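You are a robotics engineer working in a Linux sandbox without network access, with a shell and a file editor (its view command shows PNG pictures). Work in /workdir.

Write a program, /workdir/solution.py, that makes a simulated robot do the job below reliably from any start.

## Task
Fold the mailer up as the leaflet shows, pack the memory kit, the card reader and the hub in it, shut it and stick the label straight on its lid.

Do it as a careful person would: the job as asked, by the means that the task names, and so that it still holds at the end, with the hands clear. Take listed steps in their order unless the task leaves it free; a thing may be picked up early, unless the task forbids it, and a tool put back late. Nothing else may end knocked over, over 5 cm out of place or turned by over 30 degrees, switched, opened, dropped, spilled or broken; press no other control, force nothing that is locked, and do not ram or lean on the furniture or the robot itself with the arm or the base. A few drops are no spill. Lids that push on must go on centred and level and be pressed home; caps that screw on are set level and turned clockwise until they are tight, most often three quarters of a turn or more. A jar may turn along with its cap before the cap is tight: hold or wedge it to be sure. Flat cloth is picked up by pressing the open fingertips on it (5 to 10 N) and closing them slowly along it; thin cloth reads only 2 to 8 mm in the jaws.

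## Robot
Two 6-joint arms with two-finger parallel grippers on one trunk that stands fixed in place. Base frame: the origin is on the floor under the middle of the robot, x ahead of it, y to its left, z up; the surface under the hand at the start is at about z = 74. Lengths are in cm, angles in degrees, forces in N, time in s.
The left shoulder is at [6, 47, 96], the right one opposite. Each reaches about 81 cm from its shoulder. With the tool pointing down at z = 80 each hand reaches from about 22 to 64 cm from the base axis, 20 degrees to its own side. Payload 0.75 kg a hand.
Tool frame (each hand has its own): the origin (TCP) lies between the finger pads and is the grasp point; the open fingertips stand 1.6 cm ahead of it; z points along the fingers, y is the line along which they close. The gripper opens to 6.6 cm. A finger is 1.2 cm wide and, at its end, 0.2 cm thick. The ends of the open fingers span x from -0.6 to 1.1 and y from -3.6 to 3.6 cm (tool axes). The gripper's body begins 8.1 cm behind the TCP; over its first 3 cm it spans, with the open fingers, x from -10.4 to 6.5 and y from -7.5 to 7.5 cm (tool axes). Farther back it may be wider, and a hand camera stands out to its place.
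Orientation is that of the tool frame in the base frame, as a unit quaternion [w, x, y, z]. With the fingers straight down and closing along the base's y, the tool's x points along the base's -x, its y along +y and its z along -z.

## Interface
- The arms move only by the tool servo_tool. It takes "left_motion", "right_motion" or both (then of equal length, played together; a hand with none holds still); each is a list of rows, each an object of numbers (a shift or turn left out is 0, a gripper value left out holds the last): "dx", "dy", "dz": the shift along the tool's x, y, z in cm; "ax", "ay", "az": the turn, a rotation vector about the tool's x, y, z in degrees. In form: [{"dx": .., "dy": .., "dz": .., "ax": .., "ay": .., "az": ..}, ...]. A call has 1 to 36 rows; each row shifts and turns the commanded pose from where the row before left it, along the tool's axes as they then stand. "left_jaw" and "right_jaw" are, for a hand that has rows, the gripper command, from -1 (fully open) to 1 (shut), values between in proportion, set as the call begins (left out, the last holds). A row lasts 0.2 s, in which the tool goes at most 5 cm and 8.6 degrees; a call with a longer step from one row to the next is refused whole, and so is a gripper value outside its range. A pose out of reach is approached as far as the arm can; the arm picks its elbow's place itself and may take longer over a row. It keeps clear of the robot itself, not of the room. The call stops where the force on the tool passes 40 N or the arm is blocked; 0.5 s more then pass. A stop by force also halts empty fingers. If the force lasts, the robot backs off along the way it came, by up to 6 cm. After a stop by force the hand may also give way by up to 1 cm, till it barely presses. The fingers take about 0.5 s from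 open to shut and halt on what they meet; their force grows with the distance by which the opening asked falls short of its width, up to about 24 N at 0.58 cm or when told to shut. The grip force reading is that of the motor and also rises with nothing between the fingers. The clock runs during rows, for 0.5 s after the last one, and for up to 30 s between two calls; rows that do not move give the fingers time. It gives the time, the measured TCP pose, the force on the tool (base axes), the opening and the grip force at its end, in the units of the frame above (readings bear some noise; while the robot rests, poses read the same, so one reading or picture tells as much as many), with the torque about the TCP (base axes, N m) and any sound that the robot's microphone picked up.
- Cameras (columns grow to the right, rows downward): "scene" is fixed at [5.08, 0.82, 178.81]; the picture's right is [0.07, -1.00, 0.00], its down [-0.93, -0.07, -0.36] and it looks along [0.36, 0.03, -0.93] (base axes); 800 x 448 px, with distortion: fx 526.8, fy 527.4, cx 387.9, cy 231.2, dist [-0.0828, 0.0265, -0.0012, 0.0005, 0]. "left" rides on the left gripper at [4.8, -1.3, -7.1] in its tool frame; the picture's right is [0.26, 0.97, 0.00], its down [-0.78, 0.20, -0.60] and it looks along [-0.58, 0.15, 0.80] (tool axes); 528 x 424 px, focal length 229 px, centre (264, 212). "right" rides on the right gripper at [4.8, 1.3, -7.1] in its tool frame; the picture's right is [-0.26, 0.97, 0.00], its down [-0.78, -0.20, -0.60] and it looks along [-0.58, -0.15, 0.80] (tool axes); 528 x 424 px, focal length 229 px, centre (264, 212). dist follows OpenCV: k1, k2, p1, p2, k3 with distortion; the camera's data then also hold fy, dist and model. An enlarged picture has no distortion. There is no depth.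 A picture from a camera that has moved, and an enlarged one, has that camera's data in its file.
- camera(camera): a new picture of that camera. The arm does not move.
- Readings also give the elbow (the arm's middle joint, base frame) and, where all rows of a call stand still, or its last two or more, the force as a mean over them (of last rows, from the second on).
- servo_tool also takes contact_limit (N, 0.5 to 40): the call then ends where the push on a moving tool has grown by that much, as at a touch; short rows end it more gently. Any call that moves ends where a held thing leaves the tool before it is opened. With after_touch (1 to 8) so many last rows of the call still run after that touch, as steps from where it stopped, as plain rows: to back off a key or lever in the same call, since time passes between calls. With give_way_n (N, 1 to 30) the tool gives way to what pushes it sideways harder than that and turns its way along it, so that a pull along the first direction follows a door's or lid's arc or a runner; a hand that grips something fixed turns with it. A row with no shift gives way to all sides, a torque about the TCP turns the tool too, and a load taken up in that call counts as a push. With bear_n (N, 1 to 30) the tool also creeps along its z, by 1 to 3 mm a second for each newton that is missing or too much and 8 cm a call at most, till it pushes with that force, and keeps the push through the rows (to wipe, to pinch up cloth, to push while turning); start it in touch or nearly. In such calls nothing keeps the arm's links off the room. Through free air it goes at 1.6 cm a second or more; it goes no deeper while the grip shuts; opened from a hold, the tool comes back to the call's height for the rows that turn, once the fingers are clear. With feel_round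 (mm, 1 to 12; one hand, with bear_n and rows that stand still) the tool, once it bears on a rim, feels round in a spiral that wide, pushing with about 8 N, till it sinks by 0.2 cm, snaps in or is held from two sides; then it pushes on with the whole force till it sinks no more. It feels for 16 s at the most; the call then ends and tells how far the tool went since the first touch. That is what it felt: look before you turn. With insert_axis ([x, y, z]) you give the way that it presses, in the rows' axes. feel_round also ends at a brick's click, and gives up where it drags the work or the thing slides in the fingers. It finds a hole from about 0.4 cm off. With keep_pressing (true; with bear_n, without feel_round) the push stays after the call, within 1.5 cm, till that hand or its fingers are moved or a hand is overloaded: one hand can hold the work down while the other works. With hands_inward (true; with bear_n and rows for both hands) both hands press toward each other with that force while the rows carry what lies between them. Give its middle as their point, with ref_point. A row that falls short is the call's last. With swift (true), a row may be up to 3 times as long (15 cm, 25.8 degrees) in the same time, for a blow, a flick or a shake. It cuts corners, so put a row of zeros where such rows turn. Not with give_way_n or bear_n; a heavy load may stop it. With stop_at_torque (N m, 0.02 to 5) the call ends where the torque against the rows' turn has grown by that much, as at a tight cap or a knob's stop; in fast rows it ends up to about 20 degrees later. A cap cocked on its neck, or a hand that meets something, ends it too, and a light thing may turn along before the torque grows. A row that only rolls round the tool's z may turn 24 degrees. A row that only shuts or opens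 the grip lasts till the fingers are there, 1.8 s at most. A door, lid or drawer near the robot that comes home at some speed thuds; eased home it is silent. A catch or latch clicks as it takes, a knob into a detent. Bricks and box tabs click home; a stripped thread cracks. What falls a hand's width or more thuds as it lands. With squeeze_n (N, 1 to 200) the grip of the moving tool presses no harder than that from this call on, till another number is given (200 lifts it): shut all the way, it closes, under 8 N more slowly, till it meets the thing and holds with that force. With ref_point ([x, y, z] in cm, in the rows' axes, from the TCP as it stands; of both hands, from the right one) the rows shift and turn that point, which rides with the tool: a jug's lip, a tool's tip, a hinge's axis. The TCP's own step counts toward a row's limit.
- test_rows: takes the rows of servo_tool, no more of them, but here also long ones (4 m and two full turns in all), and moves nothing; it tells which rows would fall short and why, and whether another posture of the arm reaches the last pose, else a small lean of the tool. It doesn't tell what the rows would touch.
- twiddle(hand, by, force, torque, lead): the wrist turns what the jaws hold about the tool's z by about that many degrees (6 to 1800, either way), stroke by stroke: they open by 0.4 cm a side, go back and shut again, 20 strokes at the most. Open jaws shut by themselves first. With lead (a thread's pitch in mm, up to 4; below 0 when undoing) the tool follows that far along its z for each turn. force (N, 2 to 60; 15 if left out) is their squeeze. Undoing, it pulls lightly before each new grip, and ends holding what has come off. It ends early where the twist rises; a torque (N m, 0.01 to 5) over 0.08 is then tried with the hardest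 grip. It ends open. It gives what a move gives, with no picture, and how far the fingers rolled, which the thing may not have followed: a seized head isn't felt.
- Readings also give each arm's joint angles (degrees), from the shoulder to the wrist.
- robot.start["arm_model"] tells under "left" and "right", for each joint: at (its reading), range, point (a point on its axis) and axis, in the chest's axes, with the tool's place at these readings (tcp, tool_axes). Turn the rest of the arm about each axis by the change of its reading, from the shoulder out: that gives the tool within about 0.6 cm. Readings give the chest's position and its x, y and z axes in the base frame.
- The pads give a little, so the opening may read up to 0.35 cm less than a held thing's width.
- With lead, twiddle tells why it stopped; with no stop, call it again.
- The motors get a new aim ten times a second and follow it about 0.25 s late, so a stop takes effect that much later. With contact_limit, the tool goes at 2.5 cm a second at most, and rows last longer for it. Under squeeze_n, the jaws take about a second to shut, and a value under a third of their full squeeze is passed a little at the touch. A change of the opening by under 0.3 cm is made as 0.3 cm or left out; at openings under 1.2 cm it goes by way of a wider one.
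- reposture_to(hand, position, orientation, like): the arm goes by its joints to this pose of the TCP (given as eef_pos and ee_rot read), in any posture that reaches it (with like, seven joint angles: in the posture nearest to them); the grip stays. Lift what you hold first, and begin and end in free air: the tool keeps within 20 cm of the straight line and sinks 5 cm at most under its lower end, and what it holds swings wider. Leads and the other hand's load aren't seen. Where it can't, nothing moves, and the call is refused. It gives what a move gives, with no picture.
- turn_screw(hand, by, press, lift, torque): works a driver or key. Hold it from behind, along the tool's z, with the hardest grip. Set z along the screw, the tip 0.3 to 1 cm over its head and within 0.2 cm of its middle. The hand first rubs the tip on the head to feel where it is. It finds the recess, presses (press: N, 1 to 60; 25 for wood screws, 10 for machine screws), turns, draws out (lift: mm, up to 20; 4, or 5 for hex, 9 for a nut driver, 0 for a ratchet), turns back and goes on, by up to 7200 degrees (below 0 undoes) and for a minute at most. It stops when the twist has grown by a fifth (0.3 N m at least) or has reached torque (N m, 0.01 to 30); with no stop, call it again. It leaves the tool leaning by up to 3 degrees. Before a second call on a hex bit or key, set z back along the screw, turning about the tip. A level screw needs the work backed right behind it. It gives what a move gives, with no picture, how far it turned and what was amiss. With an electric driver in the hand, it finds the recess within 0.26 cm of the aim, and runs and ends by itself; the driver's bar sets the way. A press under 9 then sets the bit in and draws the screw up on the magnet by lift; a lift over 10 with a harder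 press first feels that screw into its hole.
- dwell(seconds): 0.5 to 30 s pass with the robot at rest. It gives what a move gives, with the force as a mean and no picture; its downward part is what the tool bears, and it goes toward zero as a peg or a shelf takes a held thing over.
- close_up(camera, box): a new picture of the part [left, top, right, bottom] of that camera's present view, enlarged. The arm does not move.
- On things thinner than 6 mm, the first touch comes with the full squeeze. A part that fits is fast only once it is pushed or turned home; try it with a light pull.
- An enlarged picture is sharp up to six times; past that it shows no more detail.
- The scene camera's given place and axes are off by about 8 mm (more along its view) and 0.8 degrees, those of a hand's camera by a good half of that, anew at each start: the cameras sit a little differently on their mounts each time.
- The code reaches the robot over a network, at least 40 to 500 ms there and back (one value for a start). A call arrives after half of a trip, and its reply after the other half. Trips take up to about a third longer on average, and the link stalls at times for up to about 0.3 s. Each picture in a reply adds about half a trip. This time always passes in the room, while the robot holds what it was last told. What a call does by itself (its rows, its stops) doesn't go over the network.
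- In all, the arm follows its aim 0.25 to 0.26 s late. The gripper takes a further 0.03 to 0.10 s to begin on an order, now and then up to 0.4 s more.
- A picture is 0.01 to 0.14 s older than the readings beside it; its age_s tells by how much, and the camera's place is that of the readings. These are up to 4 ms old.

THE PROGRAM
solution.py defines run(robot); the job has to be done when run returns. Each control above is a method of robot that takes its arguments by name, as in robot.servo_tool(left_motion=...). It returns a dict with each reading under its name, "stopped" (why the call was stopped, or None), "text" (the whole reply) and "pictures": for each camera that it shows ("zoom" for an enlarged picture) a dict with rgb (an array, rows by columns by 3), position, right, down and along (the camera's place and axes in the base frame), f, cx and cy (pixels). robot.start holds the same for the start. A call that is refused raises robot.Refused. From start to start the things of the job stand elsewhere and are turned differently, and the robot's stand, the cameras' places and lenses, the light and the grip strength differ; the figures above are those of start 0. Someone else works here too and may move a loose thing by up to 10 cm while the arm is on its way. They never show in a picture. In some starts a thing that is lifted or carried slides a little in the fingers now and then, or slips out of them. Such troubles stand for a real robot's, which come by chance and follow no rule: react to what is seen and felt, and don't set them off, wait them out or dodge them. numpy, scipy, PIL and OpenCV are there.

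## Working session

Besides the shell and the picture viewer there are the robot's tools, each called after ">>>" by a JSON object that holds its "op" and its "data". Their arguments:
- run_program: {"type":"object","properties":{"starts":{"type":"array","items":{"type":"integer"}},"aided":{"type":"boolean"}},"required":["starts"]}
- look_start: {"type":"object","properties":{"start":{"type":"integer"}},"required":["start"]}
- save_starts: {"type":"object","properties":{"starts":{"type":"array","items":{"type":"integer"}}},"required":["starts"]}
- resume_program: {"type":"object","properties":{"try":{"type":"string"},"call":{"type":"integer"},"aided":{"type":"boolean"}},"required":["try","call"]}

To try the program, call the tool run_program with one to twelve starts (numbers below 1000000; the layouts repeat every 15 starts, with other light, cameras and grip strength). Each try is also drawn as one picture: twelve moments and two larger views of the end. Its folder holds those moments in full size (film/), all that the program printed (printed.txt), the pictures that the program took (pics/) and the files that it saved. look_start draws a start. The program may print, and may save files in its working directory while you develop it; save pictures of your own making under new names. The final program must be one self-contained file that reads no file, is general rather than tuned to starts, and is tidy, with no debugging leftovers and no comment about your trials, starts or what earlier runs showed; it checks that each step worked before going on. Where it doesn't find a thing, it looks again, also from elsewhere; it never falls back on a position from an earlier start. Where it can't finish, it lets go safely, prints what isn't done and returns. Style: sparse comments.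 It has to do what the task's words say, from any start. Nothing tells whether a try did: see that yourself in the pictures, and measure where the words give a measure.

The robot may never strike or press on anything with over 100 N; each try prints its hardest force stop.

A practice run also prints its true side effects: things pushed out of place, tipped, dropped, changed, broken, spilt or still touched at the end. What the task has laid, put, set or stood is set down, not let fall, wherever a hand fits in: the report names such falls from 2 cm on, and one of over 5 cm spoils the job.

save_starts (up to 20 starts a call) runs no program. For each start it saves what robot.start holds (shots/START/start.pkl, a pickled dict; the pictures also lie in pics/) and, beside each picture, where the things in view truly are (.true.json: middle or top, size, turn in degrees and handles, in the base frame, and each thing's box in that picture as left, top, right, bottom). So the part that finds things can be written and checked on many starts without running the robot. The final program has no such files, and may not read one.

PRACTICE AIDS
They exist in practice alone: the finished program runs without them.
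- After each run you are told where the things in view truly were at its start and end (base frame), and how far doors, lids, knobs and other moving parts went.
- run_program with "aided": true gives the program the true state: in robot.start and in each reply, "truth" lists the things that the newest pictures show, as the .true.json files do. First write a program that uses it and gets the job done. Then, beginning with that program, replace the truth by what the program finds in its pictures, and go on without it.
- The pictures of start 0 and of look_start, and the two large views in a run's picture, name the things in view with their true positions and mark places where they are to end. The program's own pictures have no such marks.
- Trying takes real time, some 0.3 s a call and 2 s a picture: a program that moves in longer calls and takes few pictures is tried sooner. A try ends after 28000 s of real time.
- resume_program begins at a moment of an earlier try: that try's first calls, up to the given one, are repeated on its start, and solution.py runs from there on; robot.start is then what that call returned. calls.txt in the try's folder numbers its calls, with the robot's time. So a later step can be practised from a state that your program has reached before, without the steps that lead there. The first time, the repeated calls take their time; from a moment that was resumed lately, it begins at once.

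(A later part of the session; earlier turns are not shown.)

```bash
cd /workdir/dev; cat fold.py
```

```text
OPEN=6.6
def outward(h,lean=0,tv=0,roll=0): return ori(90-SIDE[h]*(90+roll),SIDE[h]*lean,tv)
def across(h,lean=0,tv=0): return ori(-90,SIDE[h]*lean,tv)
def letter(h): return h[0].upper()
def proud(R,normal,length):
    """How far the last stretch of the shut fingers stands out from their tip along a normal."""
    x,y,z=normal@R; return max(abs(x)*(.6+.3*t)+abs(y)*(.2+.4*t)-z*t for t in(0,length))
def viewpoint(h,kind='side'):
    u,v,z,R={'side':(17,-2,15,outward(h,20)),'front':(11,-6,14,across(h,12)),'end':(19,-6,12,across(h,8)),'rear':(16,12,13,outward(h,20)),'aft':(18,4,14,outward(h,20))}[kind]
    return np.array([SIDE[h]*u,v,z],float),R
LABEL_SPOT=np.array([1,0,6.65]); LABEL_GRIP=np.array([1.6,-3.1,0]); LABEL_TOOL=Rz(-10)@across('right',70)
class Folder(Bot):
    """The folding moves; h is the hand that works and o the one that holds the mailer down."""
    prised=False; overfolds=0
    def park(s):
        for h in list(s.held): s.release(h)
        s.tip(left=0,right=0); s.mv(free=True,jaw=dict(left=OPEN,right=OPEN),**{h:viewpoint(h) for h in HANDS})
    def take_views(s,kinds):
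        free=[h for h in HANDS if h not in s.held]; views=[]; s.tip(**dict.fromkeys(free,0))
        for kind in kinds:
            s.mv(free=True,jaw=dict.fromkeys(free,OPEN),**{h:viewpoint(h,kind) for h in free}); views+=[s.hand_view(h) for h in free]
        return views
    def pinch(s,h):
        s.grip(**{h:0}); return s.arm[h].width>.05
    def hold(s,h,p,R,width,force):
        if s.held.get(h)!=p:
            for k in list(s.held): s.release(k)
            s.tip(**{h:0}); s.mv(free=True,jaw={h:width},**{h:[((SIDE[h]*9,-1,14),R),(np.add(p,[0,0,8]),R)]}); s.land(**{h:(p,R)}); s.held[h]=p
        s.press(**{h:(0,0,-force)})
    def unhold(s,h):
        s.held.pop(h,None); s.press(**{h:(0,0,0)}); p,R=s.at(h); s.mv(free=True,**{h:(p+[0,0,3],R)})
    def release(s,h):
        s.unhold(h); p,R=s.at(h); s.mv(free=True,**{h:[((p[0]+SIDE[h]*2,min(p[1],0),11),R),viewpoint(h)]})
    def bear_down(s,h,arc,angle,goal):
        force=14; seen=[]
        for _ in range(24):
            a=angle(*s.at(h,True)); seen.append(a)
            if a>goal or len(seen)>6 and a<seen[-4]+.5: break
            force=np.clip(force+np.clip(30-np.linalg.norm(s.r[h+'_force']),-3,3),10,28); p,R,F=arc(min(a+5,goal+2))
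            if s.mv(rows=4,force={h:np.array(F)*force/np.linalg.norm(F)},**{h:(p,R)}): force-=8
        return a
    def front_wall(s,h,o,push=12):
        sd=SIDE[h]; a0=max(s.st['front'],0); first=a0<3 or a0<12 and not s.prised; s.prised=first; gap=min(6.4*cs(a0)[1],2); u=sd*4.5
        s.hold(o,(-sd*1,5.8,.3),outward(o,38),OPEN,17); H=s.at(o); s.tip(**{h:sd*3.3})
        def arc(a):
            c,n=cs(a); F=np.interp(a,[0,25,60],[push,push*.85,0])*np.interp(a0,[2,8],[1,.6]); N=np.interp(a,[a0,a0+8],[0,4.5])
            edge=on_panel(dict(front=min(a,90)),'front',u,np.interp(a,[25,60],[-11.4,-11.6]),0)-[0,0,np.interp(a,[50,90],[gap+.05,1.2])]
            face=on_panel(dict(front=a),'front',u,np.interp(a,[90,130],[-10.6,-11]),0)
            return edge if a<=90 else face,outward(h,np.interp(a,[30,90],[0,22]),np.interp(a,[0,30],[-7,-2])),(0,F*c+N*n*np.interp(a,[132,145],[1,.6]),-F*n+N*c)
        def holder(a): return (*H,(0,-np.interp(a,[30,60,130],[arc(a0)[2][1]*.7,3,1]),-17))
        p,R,F=arc(a0); s.mv(free=True,jaw={h:OPEN},**{h:((sd*8,-11,10),outward(h,10))})
        s.feel(h,p+[0,-1.6,0],R); s.mv(step=.3,**{h:(p+[0,-.6,0],R)}); s.mv(step=.3,force={h:F,o:holder(0)[2]},**{h:(p,R),o:(None,None)})
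        s.path(steps(a0,30 if first else 135,3),**{h:arc,o:holder})
        if not first:
            reached=s.bear_down(h,arc,lambda p,R:np.degrees(np.arctan2(p[2]-.3,-5.41-p[1])),150)
            s.overfolds+=1; s.path(steps(reached,105,6),**{h:lambda a:(*arc(a)[:2],(0,0,0))})
        p,R=s.at(h); s.mv(free=True,force={h:(0,0,0),o:(0,0,-17)},**{h:[(p+[0,-1.5,2],R),(p+[sd*2,-1.5,5],outward(h,20))],o:(None,None)})
        s.observe('side',**dict(front=6) if first else dict(front=85,earFL=-8,earFR=-8))
    def back_wall(s,h,o):
        s.hold(o,(SIDE[h]*2,-2,.4),outward(o,25,-8),0,16)
        if s.st['lid']+s.st['back']<8:
            s.prise_lid(h,o); s.observe('rear',lid=20,back=2)
        elif s.raise_lid(h,o):
            s.haul_back(h,o); s.park(); s.observe('front','side',back=84,lid=-33,earBL=-38,earBR=-38)
        else: s.observe('rear',lid=45,back=4)
    def lid_tool(s,h,a,lean=0,tv=0): return Rz(-SIDE[h]*np.degrees(np.arctan(.35*max(cs(a)[0],0))))@outward(h,lean,tv)
    def prise_lid(s,h,o,push=10):
        sd=SIDE[h]; s.tip(**{h:-sd*3.3}); s.mv(free=True,jaw={h:OPEN},**{h:((sd*12,18,11),s.lid_tool(h,0,10))})
        def arc(a):
            c,n=cs(a); N=np.interp(a,[0,14],[0,2.5]); back=min(a/2,14)
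            return on_panel(dict(back=back,lid=a-back),'lid',sd*10.2,20.6)-[0,0,.2],s.lid_tool(h,a,0,np.interp(a,[0,30],[8,2])),(-sd*.33*push,-push*c-N*n,-push*n+N*c)
        p,R,F=arc(0); s.feel(h,p+[sd*.5,1.5,0],R); s.mv(step=.3,**{h:(p+[sd*.2,.6,0],R)})
        s.mv(step=.3,force={h:F,o:(sd*2,push*.65,-17)},**{h:(p,R),o:(None,None)}); s.path(steps(0,48,3),**{h:arc})
        s.mv(free=True,step=1.5,force={h:(0,0,0),o:(0,0,-16)},**{h:(s.at(h)[0]+[sd*1,3.5,.5],None),o:(None,None)})
        s.mv(free=True,**{h:(s.at(h)[0]+[sd*4,-1,4],outward(h,20))})
    def raise_lid(s,h,o):
        sd=SIDE[h]; s.tip(**{h:-sd*3.3}); a0=s.st['lid']+s.st['back']; gap=min(9*cs(a0)[1],1.8)
        def arc(a):
            c,n=cs(a); back=s.st['back']+np.interp(a,[a0,a0+20],[0,8]); N=np.interp(a,[a0,a0+15],[0,3]); F=np.interp(a,[0,50],[4,0])
            p=on_panel(dict(back=back,lid=a-back),'lid',sd*np.interp(a,[60,90],[10.4,8.3]),20.8,0)-[0,0,np.interp(a,[45,65,90],[gap,2,4.3])]
            return p,s.lid_tool(h,a,np.interp(a,[25,85],[0,25]),np.interp(a,[0,30],[8,0])),(-sd*.33*(F+N*n),-F*c-N*n,-F*n+N*c)
        p,R,F=arc(a0); s.mv(free=True,jaw={h:OPEN},**{h:(p+[sd*3,1.3,8],s.lid_tool(h,a0,15))})
        s.land(**{h:(p+[sd*.4,1.3,0],R)}); s.mv(step=.4,force={h:F,o:(0,2,-16)},**{h:(p,R),o:(None,None)})
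        s.path(steps(a0,90,3),**{h:arc}); p,R=s.at(h); s.tip(**{h:0})
        for w in(5,3.5,2,0): s.mv(jaw={h:w},**{h:(p+[0,-w/2-.15,0],R)})
        if s.pinch(h): return True
        s.grip(**{h:3}); s.mv(free=True,force={h:(0,0,0)},**{h:(p+[sd*9,0,6],R)})
    def haul_back(s,h,o):
        sd=SIDE[h]
        def at(a,lid): return on_panel(dict(back=a,lid=lid-a),'lid',sd*8.3,16.6),outward(h,25,90-lid)
        def arc(a):
            c,n=cs(a); k=np.interp(a,[120,132],[0,1])
            return *at(a,np.interp(a,[10,55,105,120,135,150],[90,90,64,62,85,105])),(1-k)*np.interp(a,[8,20],[0,5])*np.array([0,-n,c])+k*np.array([0,0,-10])
        s.path(steps(s.st['back']+8,122,4),**{h:arc})
        s.held.pop(o); s.press(**{o:(0,0,0)}); p,R=s.at(o); s.mv(free=True,**{o:[(p+[-sd*1,0,2],R),(p+[-sd*18,0,8],R)]})
        s.path(steps(122,140,3),**{h:arc})
        s.bear_down(h,arc,lambda p,R:180-np.degrees(np.arcsin(np.clip((p[2]-.15-4.73*np.hypot(R[0,1],R[1,1]))/6.46,0,1))),160)
        s.mv(step=1,force={h:(0,0,-12)},**{h:[at(166,lid) for lid in(100,90,80)]})
        s.path(steps(166,95,5),**{h:lambda a:(*at(a,np.interp(a,[95,130,166],[58,62,80])),(0,0,np.interp(a,[130,166],[0,-12])))})
        s.grip(**{h:4}); p,R=s.at(h); s.mv(free=True,**{h:(p+R@[5,0,-8],R)})
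    def fold_ear(s,h,o,wall,top=168):
        sd=SIDE[h]; name='ear'+letter(wall)+letter(h); vs=1 if wall=='back' else -1; e0=s.st[name]; s.hold(o,(-sd*1.9,-1,.3),across(o),OPEN,20); s.tip(**{h:0})
        def arc(e,off=0,load=1):
            R,t=panel_frames({**s.st,name:e})[name]
            return R@[sd*12.7,vs*np.interp(e,[10,55],[7.9 if wall=='back' else 6.4,7.9]),-.2-off]+t,Rz(-sd*vs*np.interp(e,[60,172],[0,24]))@outward(h,45),R[:,2]*load*np.interp(e,[e0,e0+20],[0,2.5])
        p,R,_=arc(e0,1.6)
        s.mv(free=True,jaw={h:0},**{h:[((sd*18,p[1]*.5,11),R),(p+[sd*5.5,0,5.5],R),(p+[sd*2,0,2],R),(p,R)]})
        s.mv(step=.5,**{h:arc(e0)[:2]}); H=s.at(o); s.path(steps(e0,top,5),**{h:arc,o:lambda e:(*H,arc(e)[2]*[-1,-1,0]+[0,0,-20])}); s.press(**{o:(0,0,-20)})
        s.path(steps(top,80,8),**{h:lambda e:arc(e,.3,0)}); s.mv(free=True,**{h:(s.at(h)[0]+[sd*5,0,6],None)})
        s.observe('aft' if wall=='front' else 'side','end',**{name:88,wall:s.st[wall]-6})
    def square_walls(s,h,o):
        """Takes the back and the front ear by the top and swings their walls upright again."""
        sd=SIDE[h]; R=across(h,14,-10); s.hold(o,(-sd*3,-1.3,.3),across(o,0,-9),4,20); s.tip(**{h:0})
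        for wall,vs in(('back',1),('front',-1)):
            ear='ear'+letter(wall)+letter(h); a0=min(s.st[wall],84); p=on_panel(s.st,ear,sd*12.4,vs*9.5)
            def arc(a): return on_panel({wall:a,ear:90},ear,sd*12.4,vs*9.5),R,ramp(a,a0,a0+6)*np.array([0,-vs*2.5,-9])
            s.mv(free=True,jaw={h:3.3},**{h:(p+[sd*2,0,7],R)}); s.land(**{h:(p,R)}); s.mv(rows=3,jaw={h:1.4},**{h:arc(a0)[:2]})
            s.grip(**{h:0}); s.path(steps(a0,97,2.5),**{h:arc}); s.mv(force={h:(0,0,0)},**{h:arc(92)[:2]})
            s.grip(**{h:2.6}); s.mv(free=True,**{h:(s.at(h)[0]+[sd*1.3,0,5],R)})
        s.observe('aft',front=84,back=87)
    def tuck_ears(s,h):
        sd=SIDE[h]; R=outward(h,45); s.tip(**{h:0}); s.mv(free=True,jaw={h:4},**{h:[((sd*15,0,9),R),((sd*12,0,2.7),R)]})
        s.mv(step=.6,force={h:(-sd*3,0,0)},**{h:((sd*7.2,0,2.7),R)}); s.mv(step=.6,force={h:(0,0,0)},**{h:((sd*11,0,2.7),R)})
        s.mv(free=True,**{h:((sd*15,0,9),R)})
    def side_wall(s,h,o):
        n=letter(h)
        if s.st['outer'+n]>22: return s.roll_side(h,o)
        s.hold(o,(SIDE[o]*3,-1,.3),across(o,5,-10),2.5,17)
        if s.st['inner'+n]>6:
            s.raise_side(h,o); s.observe('end',**{'outer'+n:34,'top'+n:-3,'inner'+n:s.st['inner'+n]+4})
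        else:
            if h=='right': s.tuck_ears(h)
            s.prise_side(h,o); s.observe('end',**{'inner'+n:13})
    def prise_side(s,h,o,push=8):
        sd=SIDE[h]; n='inner'+letter(h); s.tip(**{h:-sd*3.3}); s.mv(free=True,jaw={h:OPEN},**{h:((sd*22,0,10),across(h))})
        def arc(a):
            c,k=cs(a); N=np.interp(a,[0,12],[0,3.3]); F=np.interp(a,[0,35,60],[push,push,push*.6])
            return on_panel({n:a},n,sd*22.3,0)-[0,0,np.interp(a,[0,60],[.2,.4])],across(h,np.interp(a,[0,14],[7,0])),(-sd*(F*c+N*k),0,-F*k+N*c)
        p,R,F=arc(0); s.feel(h,p+[sd*1.4,0,0],R); s.mv(step=.3,**{h:(p+[sd*.4,0,0],R)}); s.mv(step=.3,force={h:F,o:(sd*5,0,-17)},**{h:(p,R),o:(None,None)})
        a=45; s.path(steps(0,a,3),**{h:arc})
        while a<64 and s.at(h,True)[0][2]<4.3: s.path(steps(a,a+3,1.5),**{h:arc}); a+=3
        s.mv(free=True,step=1.5,force={h:(0,0,0),o:(0,0,-17)},**{h:(s.at(h)[0]+[sd*3,0,1.5],across(h,10)),o:(None,None)})
    def raise_side(s,h,o):
        sd=SIDE[h]; n=letter(h); s.tip(**{h:-sd*3.3}); c0=s.st['inner'+n]; c1=10+c0/.56; gap=min(6.2*cs(c0)[1]-.1,1.8)
        def arc(a):
            g={'outer'+n:max(a,0),'top'+n:np.interp(a,[-10,14,40],[0,10,6]),'inner'+n:np.interp(a,[-10,14,40],[c0,c1,c1-5])}; t=sum(g.values())
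            edge=on_panel(g,'inner'+n,sd*22.7,0,0)-[0,0,gap]; face=on_panel(g,'inner'+n,sd*(22.7-gap),0,0)
            return edge if t<90 else face,across(h,np.interp(t,[60,100],[8,15])),np.interp(a,[-10,10,30,70],[0,1,.7,.5])*np.array([-sd*4,0,1.5])
        p,R,_=arc(-10); s.mv(free=True,jaw={h:OPEN},**{h:(p+[sd*1.3,0,8],R)}); s.land(**{h:(p+[sd*1.3,0,0],R)}); s.mv(step=.5,**{h:(p,R)})
        s.path(steps(-10,70,2.5),**{h:arc})
        s.path(steps(70,35,6),**{h:lambda a:(arc(a)[0]+[sd*(70-a)/12,0,0],arc(a)[1],(0,0,0))}); s.mv(free=True,**{h:(s.at(h)[0]+[sd*2,0,5],None)})
    def raise_tent(s,h,a0,width):
        """Pushes up a side wall whose inner wall is already bent over, and closes the fingers to either side of its ridge."""
        sd=SIDE[h]; n='outer'+letter(h); s.tip(**{h:-sd*3.3})
        def arc(a): return on_panel({n:a},n,sd*14.7,0,0),across(h,np.interp(a,[60,90],[45,35]),np.interp(a,[60,90],[0,-6])),(-sd*2*ramp(a,a0,a0+15),0,0)
        p,R,_=arc(a0-15); s.mv(free=True,jaw={h:OPEN},**{h:[(p+[sd*4,0,7],R),(p+[sd*2,0,2],R)]}); s.mv(step=.7,**{h:(p,R)}); s.path(steps(a0-15,90,4),**{h:arc})
        for w in steps(OPEN,width,1.2): s.tip(**{h:-sd*w/2}); s.mv(jaw={h:w},**{h:arc(90)[:2]})
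    def roll_side(s,h,o):
        """Rolls the inner wall over the ears, pinches it to the outer wall and presses the ridge till both tabs click."""
        sd=SIDE[h]; n=letter(h); a0=s.st['outer'+n]; tented=s.st['top'+n]+s.st['inner'+n]>60
        c0=min(s.st['inner'+n],30); c1=min(10+c0/.56,48); t0=min(a0,55)+c0; t1=96+c0+(c1-c0)*.35; t2=104+c1; t3=178+c1
        def shape(t):
            a=np.interp(t,[t0,t1],[t0-c0,91]); b=np.interp(t,[t0,t1,t2,t3],[0,5,13,87]); lean=np.interp(t,[185,225,250,270],[35,15,3,5])
            d=np.interp(t,[95,118],[1.7,1.1]) if t<180 else np.interp(t,[252,270],[np.interp(t,[200,235],[1.1,1.25])/cs(min(t,252)-180)[0],4.7])
            F,c=panel_frames({'outer'+n:a,'top'+n:b,'inner'+n:t-a-b})['inner'+n]; p=F@[sd*(16.5+d),0,0]+c; edge=F@[sd*22.7,0,0]+c
            if t<80: p[2]=max(p[2],edge[2]-3.3); p[0]=edge[0]-sd*(edge[2]-p[2])*.2
            N=np.interp(t,[t0,t1,t2,t2+15],[0,3,24/(d+.5),21/(d+.5)]); T=np.interp(t,[t1,t2,200,230],[0,.25,.25,.5])*N
            return p,across(h,lean,np.interp(t,[150,205],[0,-10])),F@[sd*T,0,N]*[np.interp(t,[180,195],[1,0]),1,1],(9.48-sd*p[0])/cs(lean)[0]
        if s.st['outer'+letter(o)]<80: s.hold(o,(-sd*4.3,-.6,.3),across(o,18,-11),0,20)
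        else:
            if o in s.held: s.release(o)
            s.seat(o,15,8.3)
        s.clicks=0; T=[181,200,220,235,244,252,261,270]
        if tented: s.raise_tent(h,a0,shape(T[0])[3])
        else:
            p,R,_,_=shape(t0); off=np.array([sd*2,0,3*max(-cs(t0)[0],0)]); s.tip(**{h:sd*1.8}); T.insert(0,t2+12)
            s.mv(free=True,jaw={h:3.6},**{h:[(p+off+[sd*.5,0,6],R),(p+off,R)]}); s.mv(step=.5,**{h:(p,R)}); s.path(steps(t0,T[0],3),**{h:shape})
        for start,end in zip(T,T[1:]):
            w=shape(end)[3]; s.tip(**{h:sd*w/2}); s.path(steps(start,end,3),jaw={h:w},**{h:shape})
        s.grip(**{h:0}); s.tip(**{h:0}); p=s.at(h)[0]; pinched=s.arm[h].width<2.3
        for lift,lean,push in((.4,0,10),(.4,0,14),(0,-12,14),(0,-22,16)) if pinched else ():
            s.mv(force={h:(0,0,-5*(not lift))},**{h:(p+[0,0,lift],across(h,12,-10))})
            s.mv(force={h:(0,0,-push)},turn=4,**{h:(p+[0,0,-.4],across(h,lean,-10))})
            if s.clicks>1: break
        s.mv(force={h:(0,0,0)},**{h:(s.at(h,True)[0],None)}); s.grip(**{h:3.6}); s.mv(free=True,**{h:(s.at(h)[0]+[0,1.2,7],None)})
        if pinched and s.clicks<2: s.seat(h,20,8.3); s.unhold(h)
        s.tabs[h]+=s.clicks; s.unhold(o); s.mv(free=True,**{o:(s.at(o)[0]+[0,0,6],None)}); s.park()
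        s.observe('front','side',front=88,back=86,**{'outer'+n:90,'top'+n:88,'inner'+n:92,'earF'+n:90,'earB'+n:90})
        if s.st['outer'+n]<75: s.tabs[h]=0
    def seat(s,h,force=18,u=8.4,v=0,width=5,skew=0):
        """Presses two fingertips on the ridge of a side wall."""
        sd=SIDE[h]; R=Rz(-sd*skew)@outward(h,55); s.tip(**{h:0}); p=np.array([sd*u,v,7.05])
        s.mv(free=True,jaw={h:width},**{h:(p+[0,0,4],R)}); s.land(**{h:(p,R)}); s.press(**{h:(0,0,-force)})
    def fold_wing(s,h,o):
        sd=SIDE[h]; n='wing'+letter(h); L0=s.st['lid']; w0=np.clip(s.st[n],0,90); s.tip(**{h:0})
        def arc(w,off=0,load=1):
            W=[14,50,90,130,175]; k=ramp(w,w0-10,w0+14); tool=Rz(-sd*np.interp(w,W,[0,0,5,15,20]))@outward(h,np.interp(w,W,[55,48,42,38,32]))
            R,t=panel_frames({**s.st,n:max(w,w0),'lid':L0+k*np.interp(w,W,[24,22,10,-11,-25] if w0<20 else [20,16,5,-13,-25])})[n]
            return R@[sd*np.interp(w,W,[12.6,12.5,12.3,12.3,12.6]),17.2,-proud(tool,R[:,2],1.4)-off]+t,tool,R[:,2]*load*k*3.5
        p,R,_=arc(w0-10,1.5); s.mv(free=True,jaw={h:0},**{h:[((sd*20,0,14),R),(p+[sd*7,0,1],R),(p,R)]})
        s.hold(o,(sd*2.5,-.5,.3),outward(o,18,-6),1.5,20); s.mv(step=.5,**{h:arc(w0-10)[:2]}); s.path(steps(w0-10,115,4),**{h:arc})
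        top=115 if np.linalg.norm(s.lag(h))>1.5 else 170; s.path(steps(114,top,4),**{h:arc})
        s.path(steps(top,80,8),**{h:lambda w:arc(w,.5,0)}); s.mv(free=True,**{h:(s.at(h)[0]+[sd*7,-2,2],None)})
        s.unhold(o); s.mv(free=True,**{o:(s.at(o)[0]+[0,-2,7],None)}); s.park(); s.observe('front','side',lid=-38,**{n:94})
    def fold_flap(s,h,o):
        sd=SIDE[h]; L0=s.st['lid']+s.st['back']-90
        def at(L,tilt): return on_panel(dict(back=90,lid=L),'flap',-sd*1,22.6,.35),outward(h,np.interp(tilt,[20,50],[12,5]),-tilt)
        def arc(k,load=1): return *at(L0+k*(-62-L0),20+k*39),np.array([0,3,-3*k])*load
        s.seat(o,19); p,R=at(L0,20); s.tip(**{h:sd*3.3})
        s.mv(free=True,jaw={h:OPEN},**{h:[((sd*12,0,20),R),(p-R[:,2]*7+[0,-.5,0],R)]}); s.mv(step=1,**{h:(p+[0,-.5,0],R)})
        for w in(5.2,3.8,2.4,1.2,0): s.tip(**{h:sd*w/2}); s.mv(jaw={h:w},force={h:(0,3,0)},**{h:(p,R)})
        s.grip(**{h:0}); s.path(steps(0,1,.06),**{h:arc}); s.path(steps(1,.25,.1),**{h:lambda k:arc(k,0)})
        s.grip(**{h:3.3}); p,R=s.at(h); s.mv(free=True,**{h:(p-R[:,2]*9,R)}); s.unhold(o); s.park(); s.observe('side',lid=-39,flap=67)
    def shut(s,h,o):
        L0=s.st['lid']+s.st['back']-90; s.seat(o,19,8.75,-2,4.2,8)
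        (s.bring_lid if L0<10 else s.tuck_lid)(h,o,min(L0,44))
    def step_aside(s,o):
        s.press(**{o:(0,0,0)}); s.mv(free=True,**{o:(s.at(o)[0]+[SIDE[o]*6,0,1],None)})
    def bring_lid(s,h,o,L0):
        """Pushes the lid over from behind, far enough that it stays leaning over the box."""
        sd=SIDE[h]; s.tip(**{h:0}); H=s.at(o)
        def arc(L,load=1):
            c,n=cs(max(L,22)); p=on_panel(dict(back=90,lid=L),'lid',0,22.25,0)+[0,2.6*n+.2*c,-2.6*c]
            return p,outward(h,np.interp(L,[20,45],[18,10])),load*ramp(L,L0,L0+30)*np.array([0,np.interp(L,[20,44],[-2,0]),np.interp(L,[20,44],[-1,-3])])
        p,R,_=arc(L0-8); s.mv(free=True,jaw={h:0},**{h:[((sd*12,0,22),R),(p+[sd*3,.5,9],R)]}); s.mv(step=1.5,**{h:[(p+[0,.5,5],R),(p,R)]})
        s.path(steps(L0-8,42,4),**{h:arc,o:lambda L:(*H,(sd*1,-.7*arc(L)[2][1],-19))}); s.step_aside(o)
        s.path(steps(42,77,3),**{h:arc}); s.path(steps(77,15,6),**{h:lambda L:arc(L,0)})
        s.mv(free=True,**{k:(s.at(k)[0]+[SIDE[k]*2,1,7],None) for k in HANDS}); s.mv(free=True,**{h:(s.at(h)[0]+[sd*12,-2,0],None)}); s.park(); s.observe('side','end',lid=32)
    def tuck_lid(s,h,o,L0):
        """One finger leads the lid down while the other bends the flap in; the holder leaves before the lid reaches it."""
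        sd=SIDE[h]; f0=np.clip(s.st['flap'],60,72)+4; s.tip(**{h:-sd*3.3}); bias=np.zeros(3); H=s.at(o)
        def arc(t):
            L=np.interp(t,[0,44,50,70,110],[0,44,44,49,89]); f=np.interp(t,[50,70,79,110],[f0,112,110,90]); g=dict(back=90,lid=L,flap=f)
            c,n=cs(f); d=np.sqrt(6.6**2-(5*n)**2)-5*c; d=d if t<=79 else np.interp(t,[79,90,110],[d,5.9,4.6])
            A=on_panel(g,'lid',0,22.35-d,0); front=max(on_panel(g,'flap',0,27.1,0)[2],7.5)
            tilt=np.degrees(np.arcsin(np.clip((front-A[2])/6.6,-1,1))); tilt=np.interp(t,[79,110],[tilt,3])
            return A+bias,outward(h,10,tilt),(0,np.interp(t,[50,70,110],[0,2,0]),np.interp(t,[L0,50,79,110],[0,-2,-3,-8]))
        p,R,_=arc(L0); holder={o:lambda t:(*H,(sd*1,-.7*arc(t)[2][1],-19))}
        s.mv(free=True,jaw={h:OPEN},**{h:[((sd*12,0,21),R),(p-R[:,2]*7+[0,.6,0],R)]}); s.mv(step=1,**{h:(p+[0,.6,.6],R)}); s.mv(step=.4,**{h:(p,R)})
        T=[L0,50,57,64,70,76,82,110]
        for t0,t1 in zip(T,T[1:]):
            if t0==82: s.step_aside(o); holder={}
            if s.path(steps(t0,t1,1.5),**{h:arc},**holder) or np.linalg.norm(s.lag(h)+bias)>1.8: break
            bias[:]=np.clip(bias-.6*(s.lag(h)+bias),-1,1)
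        s.press(left=(0,0,0),right=(0,0,0)); s.mv(free=True,**{k:(s.at(k)[0]+[SIDE[k]*2,0,9],None) for k in HANDS}); s.park(); s.observe('front','side',lid=91,flap=88)
    def item_path(s,h,o):
        """The way in over the side wall, ahead of the lid's wing."""
        s.mv(step=1.5,**{h:[(p,outward(h)) for p in((SIDE[h]*18,-4,9),(0,-3.3,9),(0,.2,9))]})
    def lay_label(s,h,o,p=LABEL_SPOT+LABEL_GRIP,R=LABEL_TOOL):
        """Rolls the label down from its free end, pins it with the other hand, draws the fingers out and rubs it on."""
        s.tip(left=0,right=0); Q=outward(o,25); c=LABEL_SPOT
        s.mv(step=.5,**{h:(p+[-.4,0,2.6],R)}); s.mv(step=.2,**{h:[(p+[-.3,0,1.6],R),(p+[0,0,.6],R)]})
        s.mv(free=True,jaw={o:3},**{o:(c+[-2,1.5,5],Q)}); s.land(**{o:(c+[-2,1.5,0],Q)}); s.press(**{o:(0,0,-8)})
        s.carrying=False; p=p+[0,0,1.1]; s.mv(rows=5,jaw={h:1.3},**{h:(p,R)}); s.mv(step=.4,**{h:(p-R[:,2]*6,R)})
        s.mv(free=True,**{h:[(p+[8,0,5],R),((18,-2,16),across(h,30))]})
        for u,w in((0,2),(0,6.4),(2.2,6.4),(2.2,2),(-2.2,6.4),(-2.2,2)):
            s.mv(step=1,force={o:(0,0,0)},**{o:(s.at(o)[0]+[0,0,1.5],None)}); s.mv(rows=3,jaw={o:w},**{o:(c+[u,0,1.5],Q)})
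            s.mv(step=.4,force={o:(0,0,-8)},**{o:(c+[u,0,0],Q)}); s.press(**{o:(0,0,-8)})
        s.unhold(o); s.park()
```

```bash
cd /workdir/dev; cat job.py place.py
```

```text
BASE=dict(x=0,y=0,yaw=0)
LABEL_HEIGHT=7.5
FEEDER=np.array([(x,y,z) for x in(-6.5,6.5) for y in(-4.5,10.5) for z in(0,8)])
TRAY_VIEWS=(42,26),(32,38),(46,44)
ROUND=(16,-2,20,5,0,0),(15,-4,14,10,-15,60),(14,-2,11,30,-15,95),(13,4,10.5,30,0,10),(15,9,13,25,10,-45),(17,9,16,5,-5,-70),(17,2,10.5,-5,0,-15),(16,-2,14,20,-10,35)
BY={'left':HANDS,'right':HANDS[::-1]}
def shown(fit,share=.5): return fit['hits']>30 and fit['share']>share
def nearest_turn(yaw,to): return to+(yaw-to+90)%180-90
class Job(Folder):
    def __init__(s,robot):
        super().__init__(robot); s.tray=s.label=None; s.packed=[]; s.labelled=False; s.tried=[]; s.finished=set()
    def look_round(s,poses):
        views={h:[] for h in HANDS}; s.tip(left=0,right=0)
        for u,v,z,lean,tv,roll in poses:
            s.mv(free=True,jaw=dict(left=OPEN,right=OPEN),**{h:((SIDE[h]*u,v,z),outward(h,lean,tv,roll)) for h in HANDS})
            for h in HANDS: views[h].append(s.hand_view(h))
        return views
    def find_blank(s):
        for x,y in((36,4),(40,16),(34,-8)):
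            s.frame(dict(x=x,y=y,yaw=-90)); views=sum(s.look_round([(16,0,25,5,0,0)]).values(),[s.scene_view()])
            for v in views: v.sd=np.repeat(.8,6)
            st,fit=max((MAILER.fit([v],MAILER.search([v],dict(x=37,y=3,yaw=-90),22,60),dict(x=5,y=5,yaw=10),(16,10,6,4,3)) for v in views),key=lambda f:f[1]['hits'])
            if fit['hits']>120: return st
        raise Stuck('the mailer is not to be seen')
    def calibrate(s):
        """Both hands look at the flat blank from all round; that gives its place and the errors of their joints and cameras."""
        st=s.find_blank(); s.frame(dict(x=35,y=st['y']*.6,yaw=-90)); views=s.look_round(ROUND); fingers={}; edges=[]; fixes=[]
        for k,h in enumerate(HANDS):
            a=s.arm[h]; grey=np.percentile([v.im[...,1] for v in views[h]],75,axis=0)
            mount,fingers[h]=fit_mount(views[h][0],grey,a.eye,a.width); fixes.append(np.r_[np.zeros(6),mount,0,0,0])
            for v in views[h]:
                v.pos0,v.R0,v.pivot=a.camera(v.q,fixes[k]); v.sd=np.repeat((4,2),3)
                _,fit=MAILER.fit([v],MAILER.search([v],st,6,9),{},(30,24,16,10,6,4,3))
                if shown(fit,.35) and fit['rms']<1.3: edges.append((k,v,*fit['found'][0][1:]))
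        if min(sum(e[0]==k for e in edges) for k in(0,1))<5: return False
        x=np.r_[st['x'],st['y'],st['yaw'],np.ravel(fixes)]; x0=np.r_[x[:3],np.zeros(30)]
        sd=np.r_[3,3,3,np.tile(np.r_[.7,.7,.7,3,3,3,MOUNT_SD,.3,.3,.3],2)]
        def errors(x):
            for k,v,p,px,n,noise in edges:
                c,R,_=s.arm[HANDS[k]].camera(v.q,x[3+15*k:18+15*k]); yield ((v.pixel((p@Rz(x[2]).T+[x[0],x[1],TABLE]-c)@R)-px)*n).sum(1)/noise/2
        def residual(x): return np.concatenate([(x-x0)/sd,*(2*fingers[h](x[9+15*k:15+15*k]) for k,h in enumerate(HANDS)),*errors(x)])
        x=least_squares(residual,x,loss='soft_l1',x_scale=sd,max_nfev=30).x; s.worst=max(np.abs(e).mean() for e in errors(x))
        if s.worst>2.5: return False
        for k,h in enumerate(HANDS): a=s.arm[h]; a.fix=x[3+15*k:18+15*k].copy(); a.chain=a.corrected(a.fix)
        s.st.update(zip(('x','y','yaw'),x)); s.frame(); scene=s.scene_view(s.c+s.G@[0,7,0],48); scene.sd=np.repeat(.8,6)
        if shown(MAILER.fit([scene],s.st,{},(30,20,12,8,5,3))[1],.25): s.scene_fix=scene.fix; s.scene_sd=.1,.1
        return True
    def overlook(s,h,spots):
        s.tip(**{h:0}); s.frame(BASE); views=[]
        for x,y in spots:
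            s.mv(free=True,jaw={h:OPEN},**{h:((x,y,26),ori(180,12))}); views.append(s.hand_view(h,(.5,.2)))
        s.frame(); return views
    def locate(s,slab,views,z,*area):
        pose,score=slab.locate(views,z,*area)
        pose,fit=slab.fit(views,pose,dict(x=1,y=1,yaw=5),(10,6,4,3))
        return pose if score>.3 and fit['share']>.15 else None
    def find_item(s,name):
        for spots in(TRAY_VIEWS,[(32,56),(32,22),(44,16)],[(34,6),(50,56)]):
            pose=s.locate(ITEMS[name],s.overlook('left',spots),TABLE+.3,(20,70),(-15,68),True)
            if pose: return pose
        raise Stuck(f'the {name} is not to be seen')
    def find_label(s):
        for spot in((30,-32),(38,-40),(36,-22)):
            views=s.overlook('right',[spot]); views.append(s.scene_view()); views[-1].sd+=.2
            pose=s.locate(LABEL,views,TABLE+LABEL_HEIGHT,(24,58),(-52,-14))
            if pose: return {**pose,'yaw':nearest_turn(pose['yaw'],-90)}
        raise Stuck('the label is not to be seen')
    def survey(s):
        views=s.overlook('left',TRAY_VIEWS); s.items={n:s.locate(slab,views,TABLE+.4,(22,68),(10,68),True) for n,slab in ITEMS.items()}
        s.items={n:pose or s.find_item(n) for n,pose in s.items.items()}; s.label=s.find_label()
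        x,y=np.median([(p['x'],p['y']) for p in s.items.values()],axis=0)
        s.tray=TRAY.fit(views,dict(x=x,y=y,z=TABLE,yaw=s.items['card reader']['yaw']),dict(x=1,y=1,yaw=3),(16,10,6,4))[0]
        s.park()
    def obstacles(s):
        x,y=Rz(s.label['yaw'])[:2,1]*4.2
        return [(s.tray,TRAY.half,2),({**s.label,'x':s.label['x']+x,'y':s.label['y']+y},(6,5.9),LABEL_HEIGHT)]
    def card_margin(s,card,xy,yaw): return np.min([box_distance(placed(card,xy,yaw),b) for b in s.obstacles()],0)
    def observe(s,*kinds,**expected):
        views=s.take_views(kinds); views.append(s.scene_view(s.c+s.G@[0,5,3],44))
        for v in views: v.fill(v.hidden,FEEDER@Rz(s.label['yaw']).T+[s.label['x'],s.label['y'],TABLE])
        s.st=s.estimate(views,expected); s.frame()
    def estimate(s,views,expected): return match_folds(views,s.st,expected)
    def drag(s,route):
        """Slides the flat blank, or the shut box, under two fingertips."""
        spots=np.array([(6.8,0,6.65)] if s.st['lid']>70 else [(12.5,0,.3),(6.5,8.6,.3),(6.5,-8.6,.3)]); s.tip(left=0,right=0)
        spot={h:min(spots*[sd,1,1],key=lambda p:max(abs((s.c+s.G@p)[0]-36.5),9)) for h,sd in SIDE.items()}
        def touch(st,z=0): return {h:(Rz(st['yaw'])@spot[h]+[st['x'],st['y'],z],Rz(-90)@outward(h,30,4)) for h in HANDS}
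        s.frame(BASE); s.mv(free=True,jaw=dict(left=0,right=0),**touch(s.st,8)); s.land(**touch(s.st)); s.press(left=(0,0,-7),right=(0,0,-7))
        for goal in route:
            d={h:touch(goal)[h][0]-s.at(h)[0] for h in HANDS}
            s.mv(step=.8,force={h:3*d[h]/max(np.linalg.norm(d[h]),1)+[0,0,-7] for h in HANDS},**touch(goal))
        s.press(left=(0,0,0),right=(0,0,0)); s.mv(step=1.5,**touch(route[-1],3))
    def carry(s,route):
        """Slides the mailer by its front wall."""
        h,o=BY['left' if s.st['y']+route[-1]['y']>0 else 'right']; R=outward(h,15); p=on_panel(s.st,'front',SIDE[h]*3.5,-10.3); s.tip(**{h:0})
        s.mv(free=True,jaw={h:4.5},**{h:(p+[0,-1,9],R)}); s.land(**{h:(p,R)})
        if s.pinch(h):
            p=on_panel(dict(front=87),'front',SIDE[h]*3.5,-10.3)
            for goal in route: s.frame(goal); s.mv(step=1,**{h:(p,R),o:viewpoint(o)})
        s.grip(**{h:3.5}); s.mv(free=True,**{h:(p+[0,0,8],R)})
    def route(s,goal):
        """The straight way to the goal, or one with a corner where that keeps the mailer off the tray and the feeder."""
        card=card_points(s.st); a,b=(np.array([p['x'],p['y']]) for p in(s.st,goal)); vias=np.vstack([(a+b)/2,PLACES]); yaws=[s.st['yaw'],(s.st['yaw']+goal['yaw'])/2,goal['yaw']]
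        clear=np.min([s.card_margin(card,p+(vias-p)*t,yaw+(yaws[1]-yaw)*t) for p,yaw in((a,yaws[0]),(b,yaws[2])) for t in(.33,.67,1)],0)
        x,y=vias[np.argmax(np.minimum(clear,.5)-.05*(np.linalg.norm(vias-a,axis=1)+np.linalg.norm(vias-b,axis=1)))]
        return [dict(x=x,y=y,yaw=yaws[1]),goal]
    def plan(s):
        """For each step and place of the mailer, what it costs to do that step there and the later ones after it."""
        st=dict.fromkeys(HINGES,0.); later=np.zeros((len(TURNS),len(PLACES))); s.ways={}; s.costs={}
        for step in STEPS: s.ways[step.name]=[Rehearsal(st,step,hands) for hands in step.hands]; st=s.ways[step.name][0].st
        for step in reversed(STEPS):
            cost=later+[penalty(np.max([w.margin(s,PLACES,yaw) for w in s.ways[step.name]],0),yaw) for yaw in TURNS]
            s.costs[step.name]=cost,later; later=np.minimum(cost,cost.min()+step.move_cost)
    def position(s,step):
        """Moves the mailer if the step needs that, and tells which hand is to work and which to hold."""
        cost,later=s.costs[step.name]; ajar=s.st['back']>60 and 5<s.st['lid']<=70
        for attempt in range(4):
            xy=np.array([[s.st['x'],s.st['y']]]); yaw=s.st['yaw']; far=np.linalg.norm(PLACES-xy,axis=1); turn=np.abs(TURNS-yaw)
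            margin,hands=max((w.margin(s,xy,yaw)[0],w.hands) for w in s.ways[step.name])
            if attempt==3 or ajar or penalty(margin,yaw)+later[turn.argmin(),far.argmin()]<cost.min()+step.move_cost*(1+attempt**2): return hands
            i,j=np.unravel_index(np.argmin(cost+.005*far),cost.shape); goal=dict(x=PLACES[j,0],y=PLACES[j,1],yaw=TURNS[i])
            s.park(); standing=s.st['front']>50
            (s.carry if standing and s.st['lid']<=70 else s.drag)(s.route(goal))
            s.st.update(goal); s.frame(); s.observe('side',**dict(front=86) if standing and s.st['outerL']<78 else {})
    def sight_item(s,name,h):
        """Brings the open hand over the item, looking at it on the way down; returns the hand's orientation."""
        slab=ITEMS[name]; R=ori(0)
        for _ in range(4):
            pose={**s.items[name],'yaw':nearest_turn(s.items[name]['yaw'],150)}
            for back,height in((6,14),(2,5.5)):
                s.frame(pose); s.mv(free=True,jaw={h:OPEN},**{h:((back,0,height),R)}); view=s.hand_view(h,(.1,.05))
                pose,fit=slab.fit([view],pose,dict(x=1.5,y=1.5,yaw=6,z=.15),(20,12,8,5,3))
                if not shown(fit,.35): break
            else:
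                s.items[name]=pose; s.frame(pose); return R
            s.items[name]=s.find_item(name)
        raise Stuck(f'the {name} does not stay in sight')
    def pick(s,name,h):
        s.tip(**{h:0}); R=s.sight_item(name,h); p=np.array([0,0,s.items[name]['z']-TABLE+.4]); width=2*ITEMS[name].half[1]
        s.mv(step=1,free=True,**{h:(p+[0,0,2],R)}); s.mv(step=.4,**{h:(p,R)})
        if s.lag(h)[2]<.6: s.mv(rows=8,jaw={h:0},kw=dict(squeeze_n=10),**{h:(p,R)})
        s.carrying=-.7<s.arm[h].width-width<.3
        if not s.carrying: s.grip(**{h:OPEN})
        s.mv(step=1,**{h:(p+[0,0,4],R)}); return s.holds(name,h)
    def holds(s,name,h):
        s.carrying=s.carrying and s.arm[h].width>2*ITEMS[name].half[1]-1; return s.carrying
    def in_hand(s,name,h):
        """Where the middle of the held item's foot lies from the fingertips; small differences from the grasp are noise."""
        p,R=s.at(h,True); c=s.c+s.G@p; x=s.G@R[:,0]; pose=dict(x=c[0],y=c[1],z=c[2]-.4,yaw=np.degrees(np.arctan2(x[1],x[0])))
        pose,fit=ITEMS[name].fit([s.hand_view(h,(.1,.05))],pose,dict(x=1,y=1,z=.2,yaw=2,pitch=4),(20,12,8,5,3))
        slid=s.G.T@([pose[k] for k in'xyz']-c)+[0,0,.4]
        return slid*shown(fit,.3)*ramp(np.abs(slid),.4,1.2)-[0,0,.4]
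    def set_down(s,h,p,R):
        s.mv(step=.4,**{h:(p+[0,0,.4],R)})
        for z in(0,-.3,-.6,-.9):
            s.mv(step=.15,force={h:(0,0,-2)},**{h:(p+[0,0,z],R)})
            if s.lag(h)[2]>.15: break
        p=s.at(h,True)[0]; s.mv(force={h:(0,0,0)},**{h:(p,R)}); s.carrying=False
        s.mv(rows=5,jaw={h:min(s.arm[h].width+1.2,OPEN)},kw=dict(squeeze_n=200),**{h:(p,R)}); s.mv(step=1,**{h:((*p[:2],9),R)})
    def lower_in(s,name,h,spot):
        """Lowers the held item to just over its spot in the box; where it meets something, it is lifted and sighted anew."""
        R=outward(h)
        for _ in range(3):
            p=spot-s.in_hand(name,h); above=(*p[:2],9),R; s.mv(step=1.5,**{h:[above,(p+[0,0,1],R)]})
            if not s.holds(name,h): return
            if s.lag(h)[2]<.8: return s.set_down(h,p,R)
            s.mv(step=1.5,**{h:above})
        s.put_back(h); raise Stuck(f'the {name} does not go into the box')
    def put_back(s,h):
        R=outward(h); s.mv(step=1.5,**{h:[((0,-3.3,9),R),((SIDE[h]*20,-4,9),R)]}); s.set_down(h,np.array([SIDE[h]*20,-4,.4]),R)
    def pack(s,h,o,name):
        spot=np.array([.35,0,.3+1.6*len(s.packed)]); R=outward(h); s.park()
        if s.pick(name,h):
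            s.frame(); s.mv(step=2,**{h:((SIDE[h]*22,-4,6),R)})
            if s.holds(name,h): s.item_path(h,o)
            if s.holds(name,h): s.lower_in(name,h,spot)
        s.carrying=False; s.frame(); p=s.at(h)[0]
        s.mv(free=True,kw=dict(squeeze_n=200),**{h:[((*p[:2],11),None),((min(p[0],-2),-3,13),R)]})
        s.items[name]=pose=s.look_in_box(name,h,spot[2]) or s.find_item(name)
        if box_distance(np.array([[pose['x'],pose['y'],0]]),(s.st,(7,4),7))<0: s.packed.append(name)
        s.observe('side')
    def look_in_box(s,name,h,z):
        x,y=s.c[:2]; views=[]
        for p,R in((-2,-1,13),outward(h,-5)),((-6,-2,13),outward(h,15)):
            s.mv(free=True,jaw={h:OPEN},**{h:(p,R)}); views.append(s.hand_view(h))
            if pose:=s.locate(ITEMS[name],views,TABLE+z,(x-4,x+4),(y-5,y+5)): return pose
    def pick_label(s,h):
        s.label=s.find_label(); s.frame(s.label); s.tip(**{h:0}); R=LABEL_TOOL; p=LABEL_GRIP+[0,0,LABEL_HEIGHT]; back=R[:,2]*[1,1,0]
        s.mv(free=True,jaw={h:2.6},**{h:[((0,-3,20),across(h,20)),(p-back*3+[0,0,8],R),(p-back*4.5+[0,-1,0],R)]})
        s.mv(step=.5,**{h:(p,R)}); s.grip(**{h:1.3}); s.grip(**{h:0}); s.carrying=True
        s.mv(step=.4,**{h:[(p+[0,v,z],R) for v,z in((0,1),(.5,3),(1,5),(1,8))]}); s.frame()
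    def sight_label(s,views,height,pitch):
        """The label's place over the lid and its turn from straight, if it shows there."""
        c=s.c+s.G@(LABEL_SPOT+[0,0,height]); guess=dict(x=c[0],y=c[1],z=c[2],yaw=s.st['yaw'],pitch=pitch)
        pose,fit=LABEL.fit(views,guess,dict(x=1,y=1,z=.5,yaw=6,pitch=8,roll=5),(30,20,12,8,5,3))
        if shown(fit,.4): return s.G.T@([pose[k] for k in'xyz']-s.c),pose['yaw']-s.st['yaw']
    def stick_label(s,h,o):
        s.pick_label(h); p=LABEL_SPOT+LABEL_GRIP; R=LABEL_TOOL
        s.mv(free=True,step=2,**{h:(p+[0,0,5.5],R),o:((-2,0,17),outward(o,15))})
        centre,turn=s.sight_label([s.hand_view(o)],4.8,-25) or (LABEL_SPOT,0)
        s.lay_label(h,o,LABEL_SPOT+Rz(-turn)@((p-centre)*[1,1,0]),Rz(-turn)@R)
        s.observe('side'); s.labelled=bool(s.sight_label(s.take_views(['front','side']),0,0))
    def work(s):
        if not any(s.calibrate() for _ in range(3)): raise Stuck('the hands do not see the mailer well enough')
        s.survey(); s.plan(); s.observe('side')
        s.carry_on()
    def undone(s):
        """The steps still to do, with those that have come undone."""
        s.finished={k.name for k in STEPS if (k.kept if k.name in s.finished else k.done)(s) and k.name in s.tried}
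        return [k for k in STEPS if k.name not in s.finished]
    def carry_on(s):
        while todo:=s.undone():
            step=todo[0]; s.tried.append(step.name)
            if s.tried.count(step.name)>step.tries: raise Stuck(f'{step.name} did not work')
            step.move(s,*s.position(step))
        s.park()
    def let_go(s):
        """Sets down what a hand still holds and takes both hands away."""
        s.frame()
        if s.carrying and len(s.packed)<len(ITEMS): s.put_back('left')
        s.carrying=False; s.held.clear(); s.press(left=(0,0,0),right=(0,0,0))
        s.mv(rows=4,jaw={h:min(a.width+2,OPEN) for h,a in s.arm.items()},kw=dict(squeeze_n=200),**{h:s.at(h,True) for h in HANDS})
        s.mv(free=True,step=1.5,**{h:((*s.at(h)[0][:2],20),None) for h in HANDS})
PLATFORM=(dict(x=-1,y=0,yaw=0),(20,200),9.3)
PLACES=np.array([(x,y) for x in np.arange(31,42.1) for y in np.arange(-16,20.1)]); TURNS=np.arange(-102,-77,4.)
def box_distance(P,box):
    pose,half,top=box; d=np.abs((P[...,:2]-[pose['x'],pose['y']])@Rz(pose['yaw'])[:2,:2])-half
    a,b,c=d[...,0],d[...,1],P[...,2]-top
    return (np.sqrt(np.maximum(a,0)**2+np.maximum(b,0)**2+np.maximum(c,0)**2)+np.minimum(np.maximum(np.maximum(a,b),c),0)).min(-1)
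def placed(P,xy,yaw): return P@Rz(yaw).T+np.c_[xy,np.zeros(len(xy))][:,None]
def card_points(st):
    T=panel_frames(st); frames=[T[n] for n in PANELS]
    return np.array([frames[int(i)][0]@[u,v,.15]+frames[int(i)][1] for i,u,v in MAILER.edges[::2,:3]])
def penalty(margin,yaw): return np.maximum(2.5-margin,0)**2/2+(np.maximum(np.abs(yaw+90)-4,0)/12)**4+np.abs(yaw+90)/200
class Rehearsal(Folder):
    """Goes through a step without the robot, to learn how much room and reach it takes."""
    clicks=property(lambda s:2,lambda s,n:None)
    def __init__(s,st,step,hands):
        s.st=dict(st); s.hands=hands; s.G=np.eye(3); s.held={}; s.tabs=dict(left=0,right=0); s.now={h:viewpoint(h) for h in HANDS}; s.poses={h:[(*s.now[h],OPEN)] for h in HANDS}
        s.arm={h:SimpleNamespace(tip=np.array([.32,0,1.6]),force=np.zeros(3),width=OPEN) for h in HANDS}; s.card=card_points(st)
        for _ in range(3):
            step.rehearsed(s,*hands)
            if step.move!=step.rehearsed or step.done(s): break
        P=np.vstack([hand_parts(h,w)@R.T+p for h in HANDS for p,R,w in s.poses[h][::2]]); P=P[(P[:,2]<12.5)&(np.hypot(P[:,0]/1.4,P[:,1])>8)]
        s.swept=P[np.unique(np.round(P/.8),axis=0,return_index=True)[1]]
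    def at(s,h,real=False): return s.now[h][0]+s.now[h][1]@s.arm[h].tip,s.now[h][1]
    def play(s,paths,forces,jaw=None,free=False,**kw):
        for h,v in paths.items():
            a=s.arm[h]; a.width=(jaw or {}).get(h,a.width); s.poses[h]+=[(p-R@a.tip,R,a.width) for p,R in v]; s.now[h]=s.poses[h][-1][:2]
    def feel(s,h,p,R): s.land(**{h:(np.r_[p[:2],0],R)})
    def pinch(s,h): return True
    def bear_down(s,h,arc,angle,goal):
        s.path([goal],**{h:arc}); return goal
    def observe(s,*kinds,**expected):
        s.take_views(kinds); s.st.update(expected)
    def hand_view(s,h): return None
    def pack(s,h,o):
        s.item_path(h,o); s.land(**{h:((0,0,.7),outward(h))})
    def margin(s,job,xy,yaw):
        """The least clearance or spare reach, in cm, with the mailer at each of the places xy."""
        out=[job.card_margin(s.card,xy,yaw)+.8]
        if len(s.swept):
            P=placed(s.swept,xy,yaw); out+=[box_distance(P,PLATFORM)+.7]+[box_distance(P,b) for b in job.obstacles()]
        for h,poses in s.poses.items():
            tcp=placed(np.array([q[0] for q in poses[::2]]),xy,yaw)+[0,0,TABLE]; along=np.array([q[1][:,2] for q in poses[::2]])@Rz(yaw).T
            out.append(job.arm[h].model.spare(tcp,along).min(-1)+.5)
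        return np.min(out,0)
```

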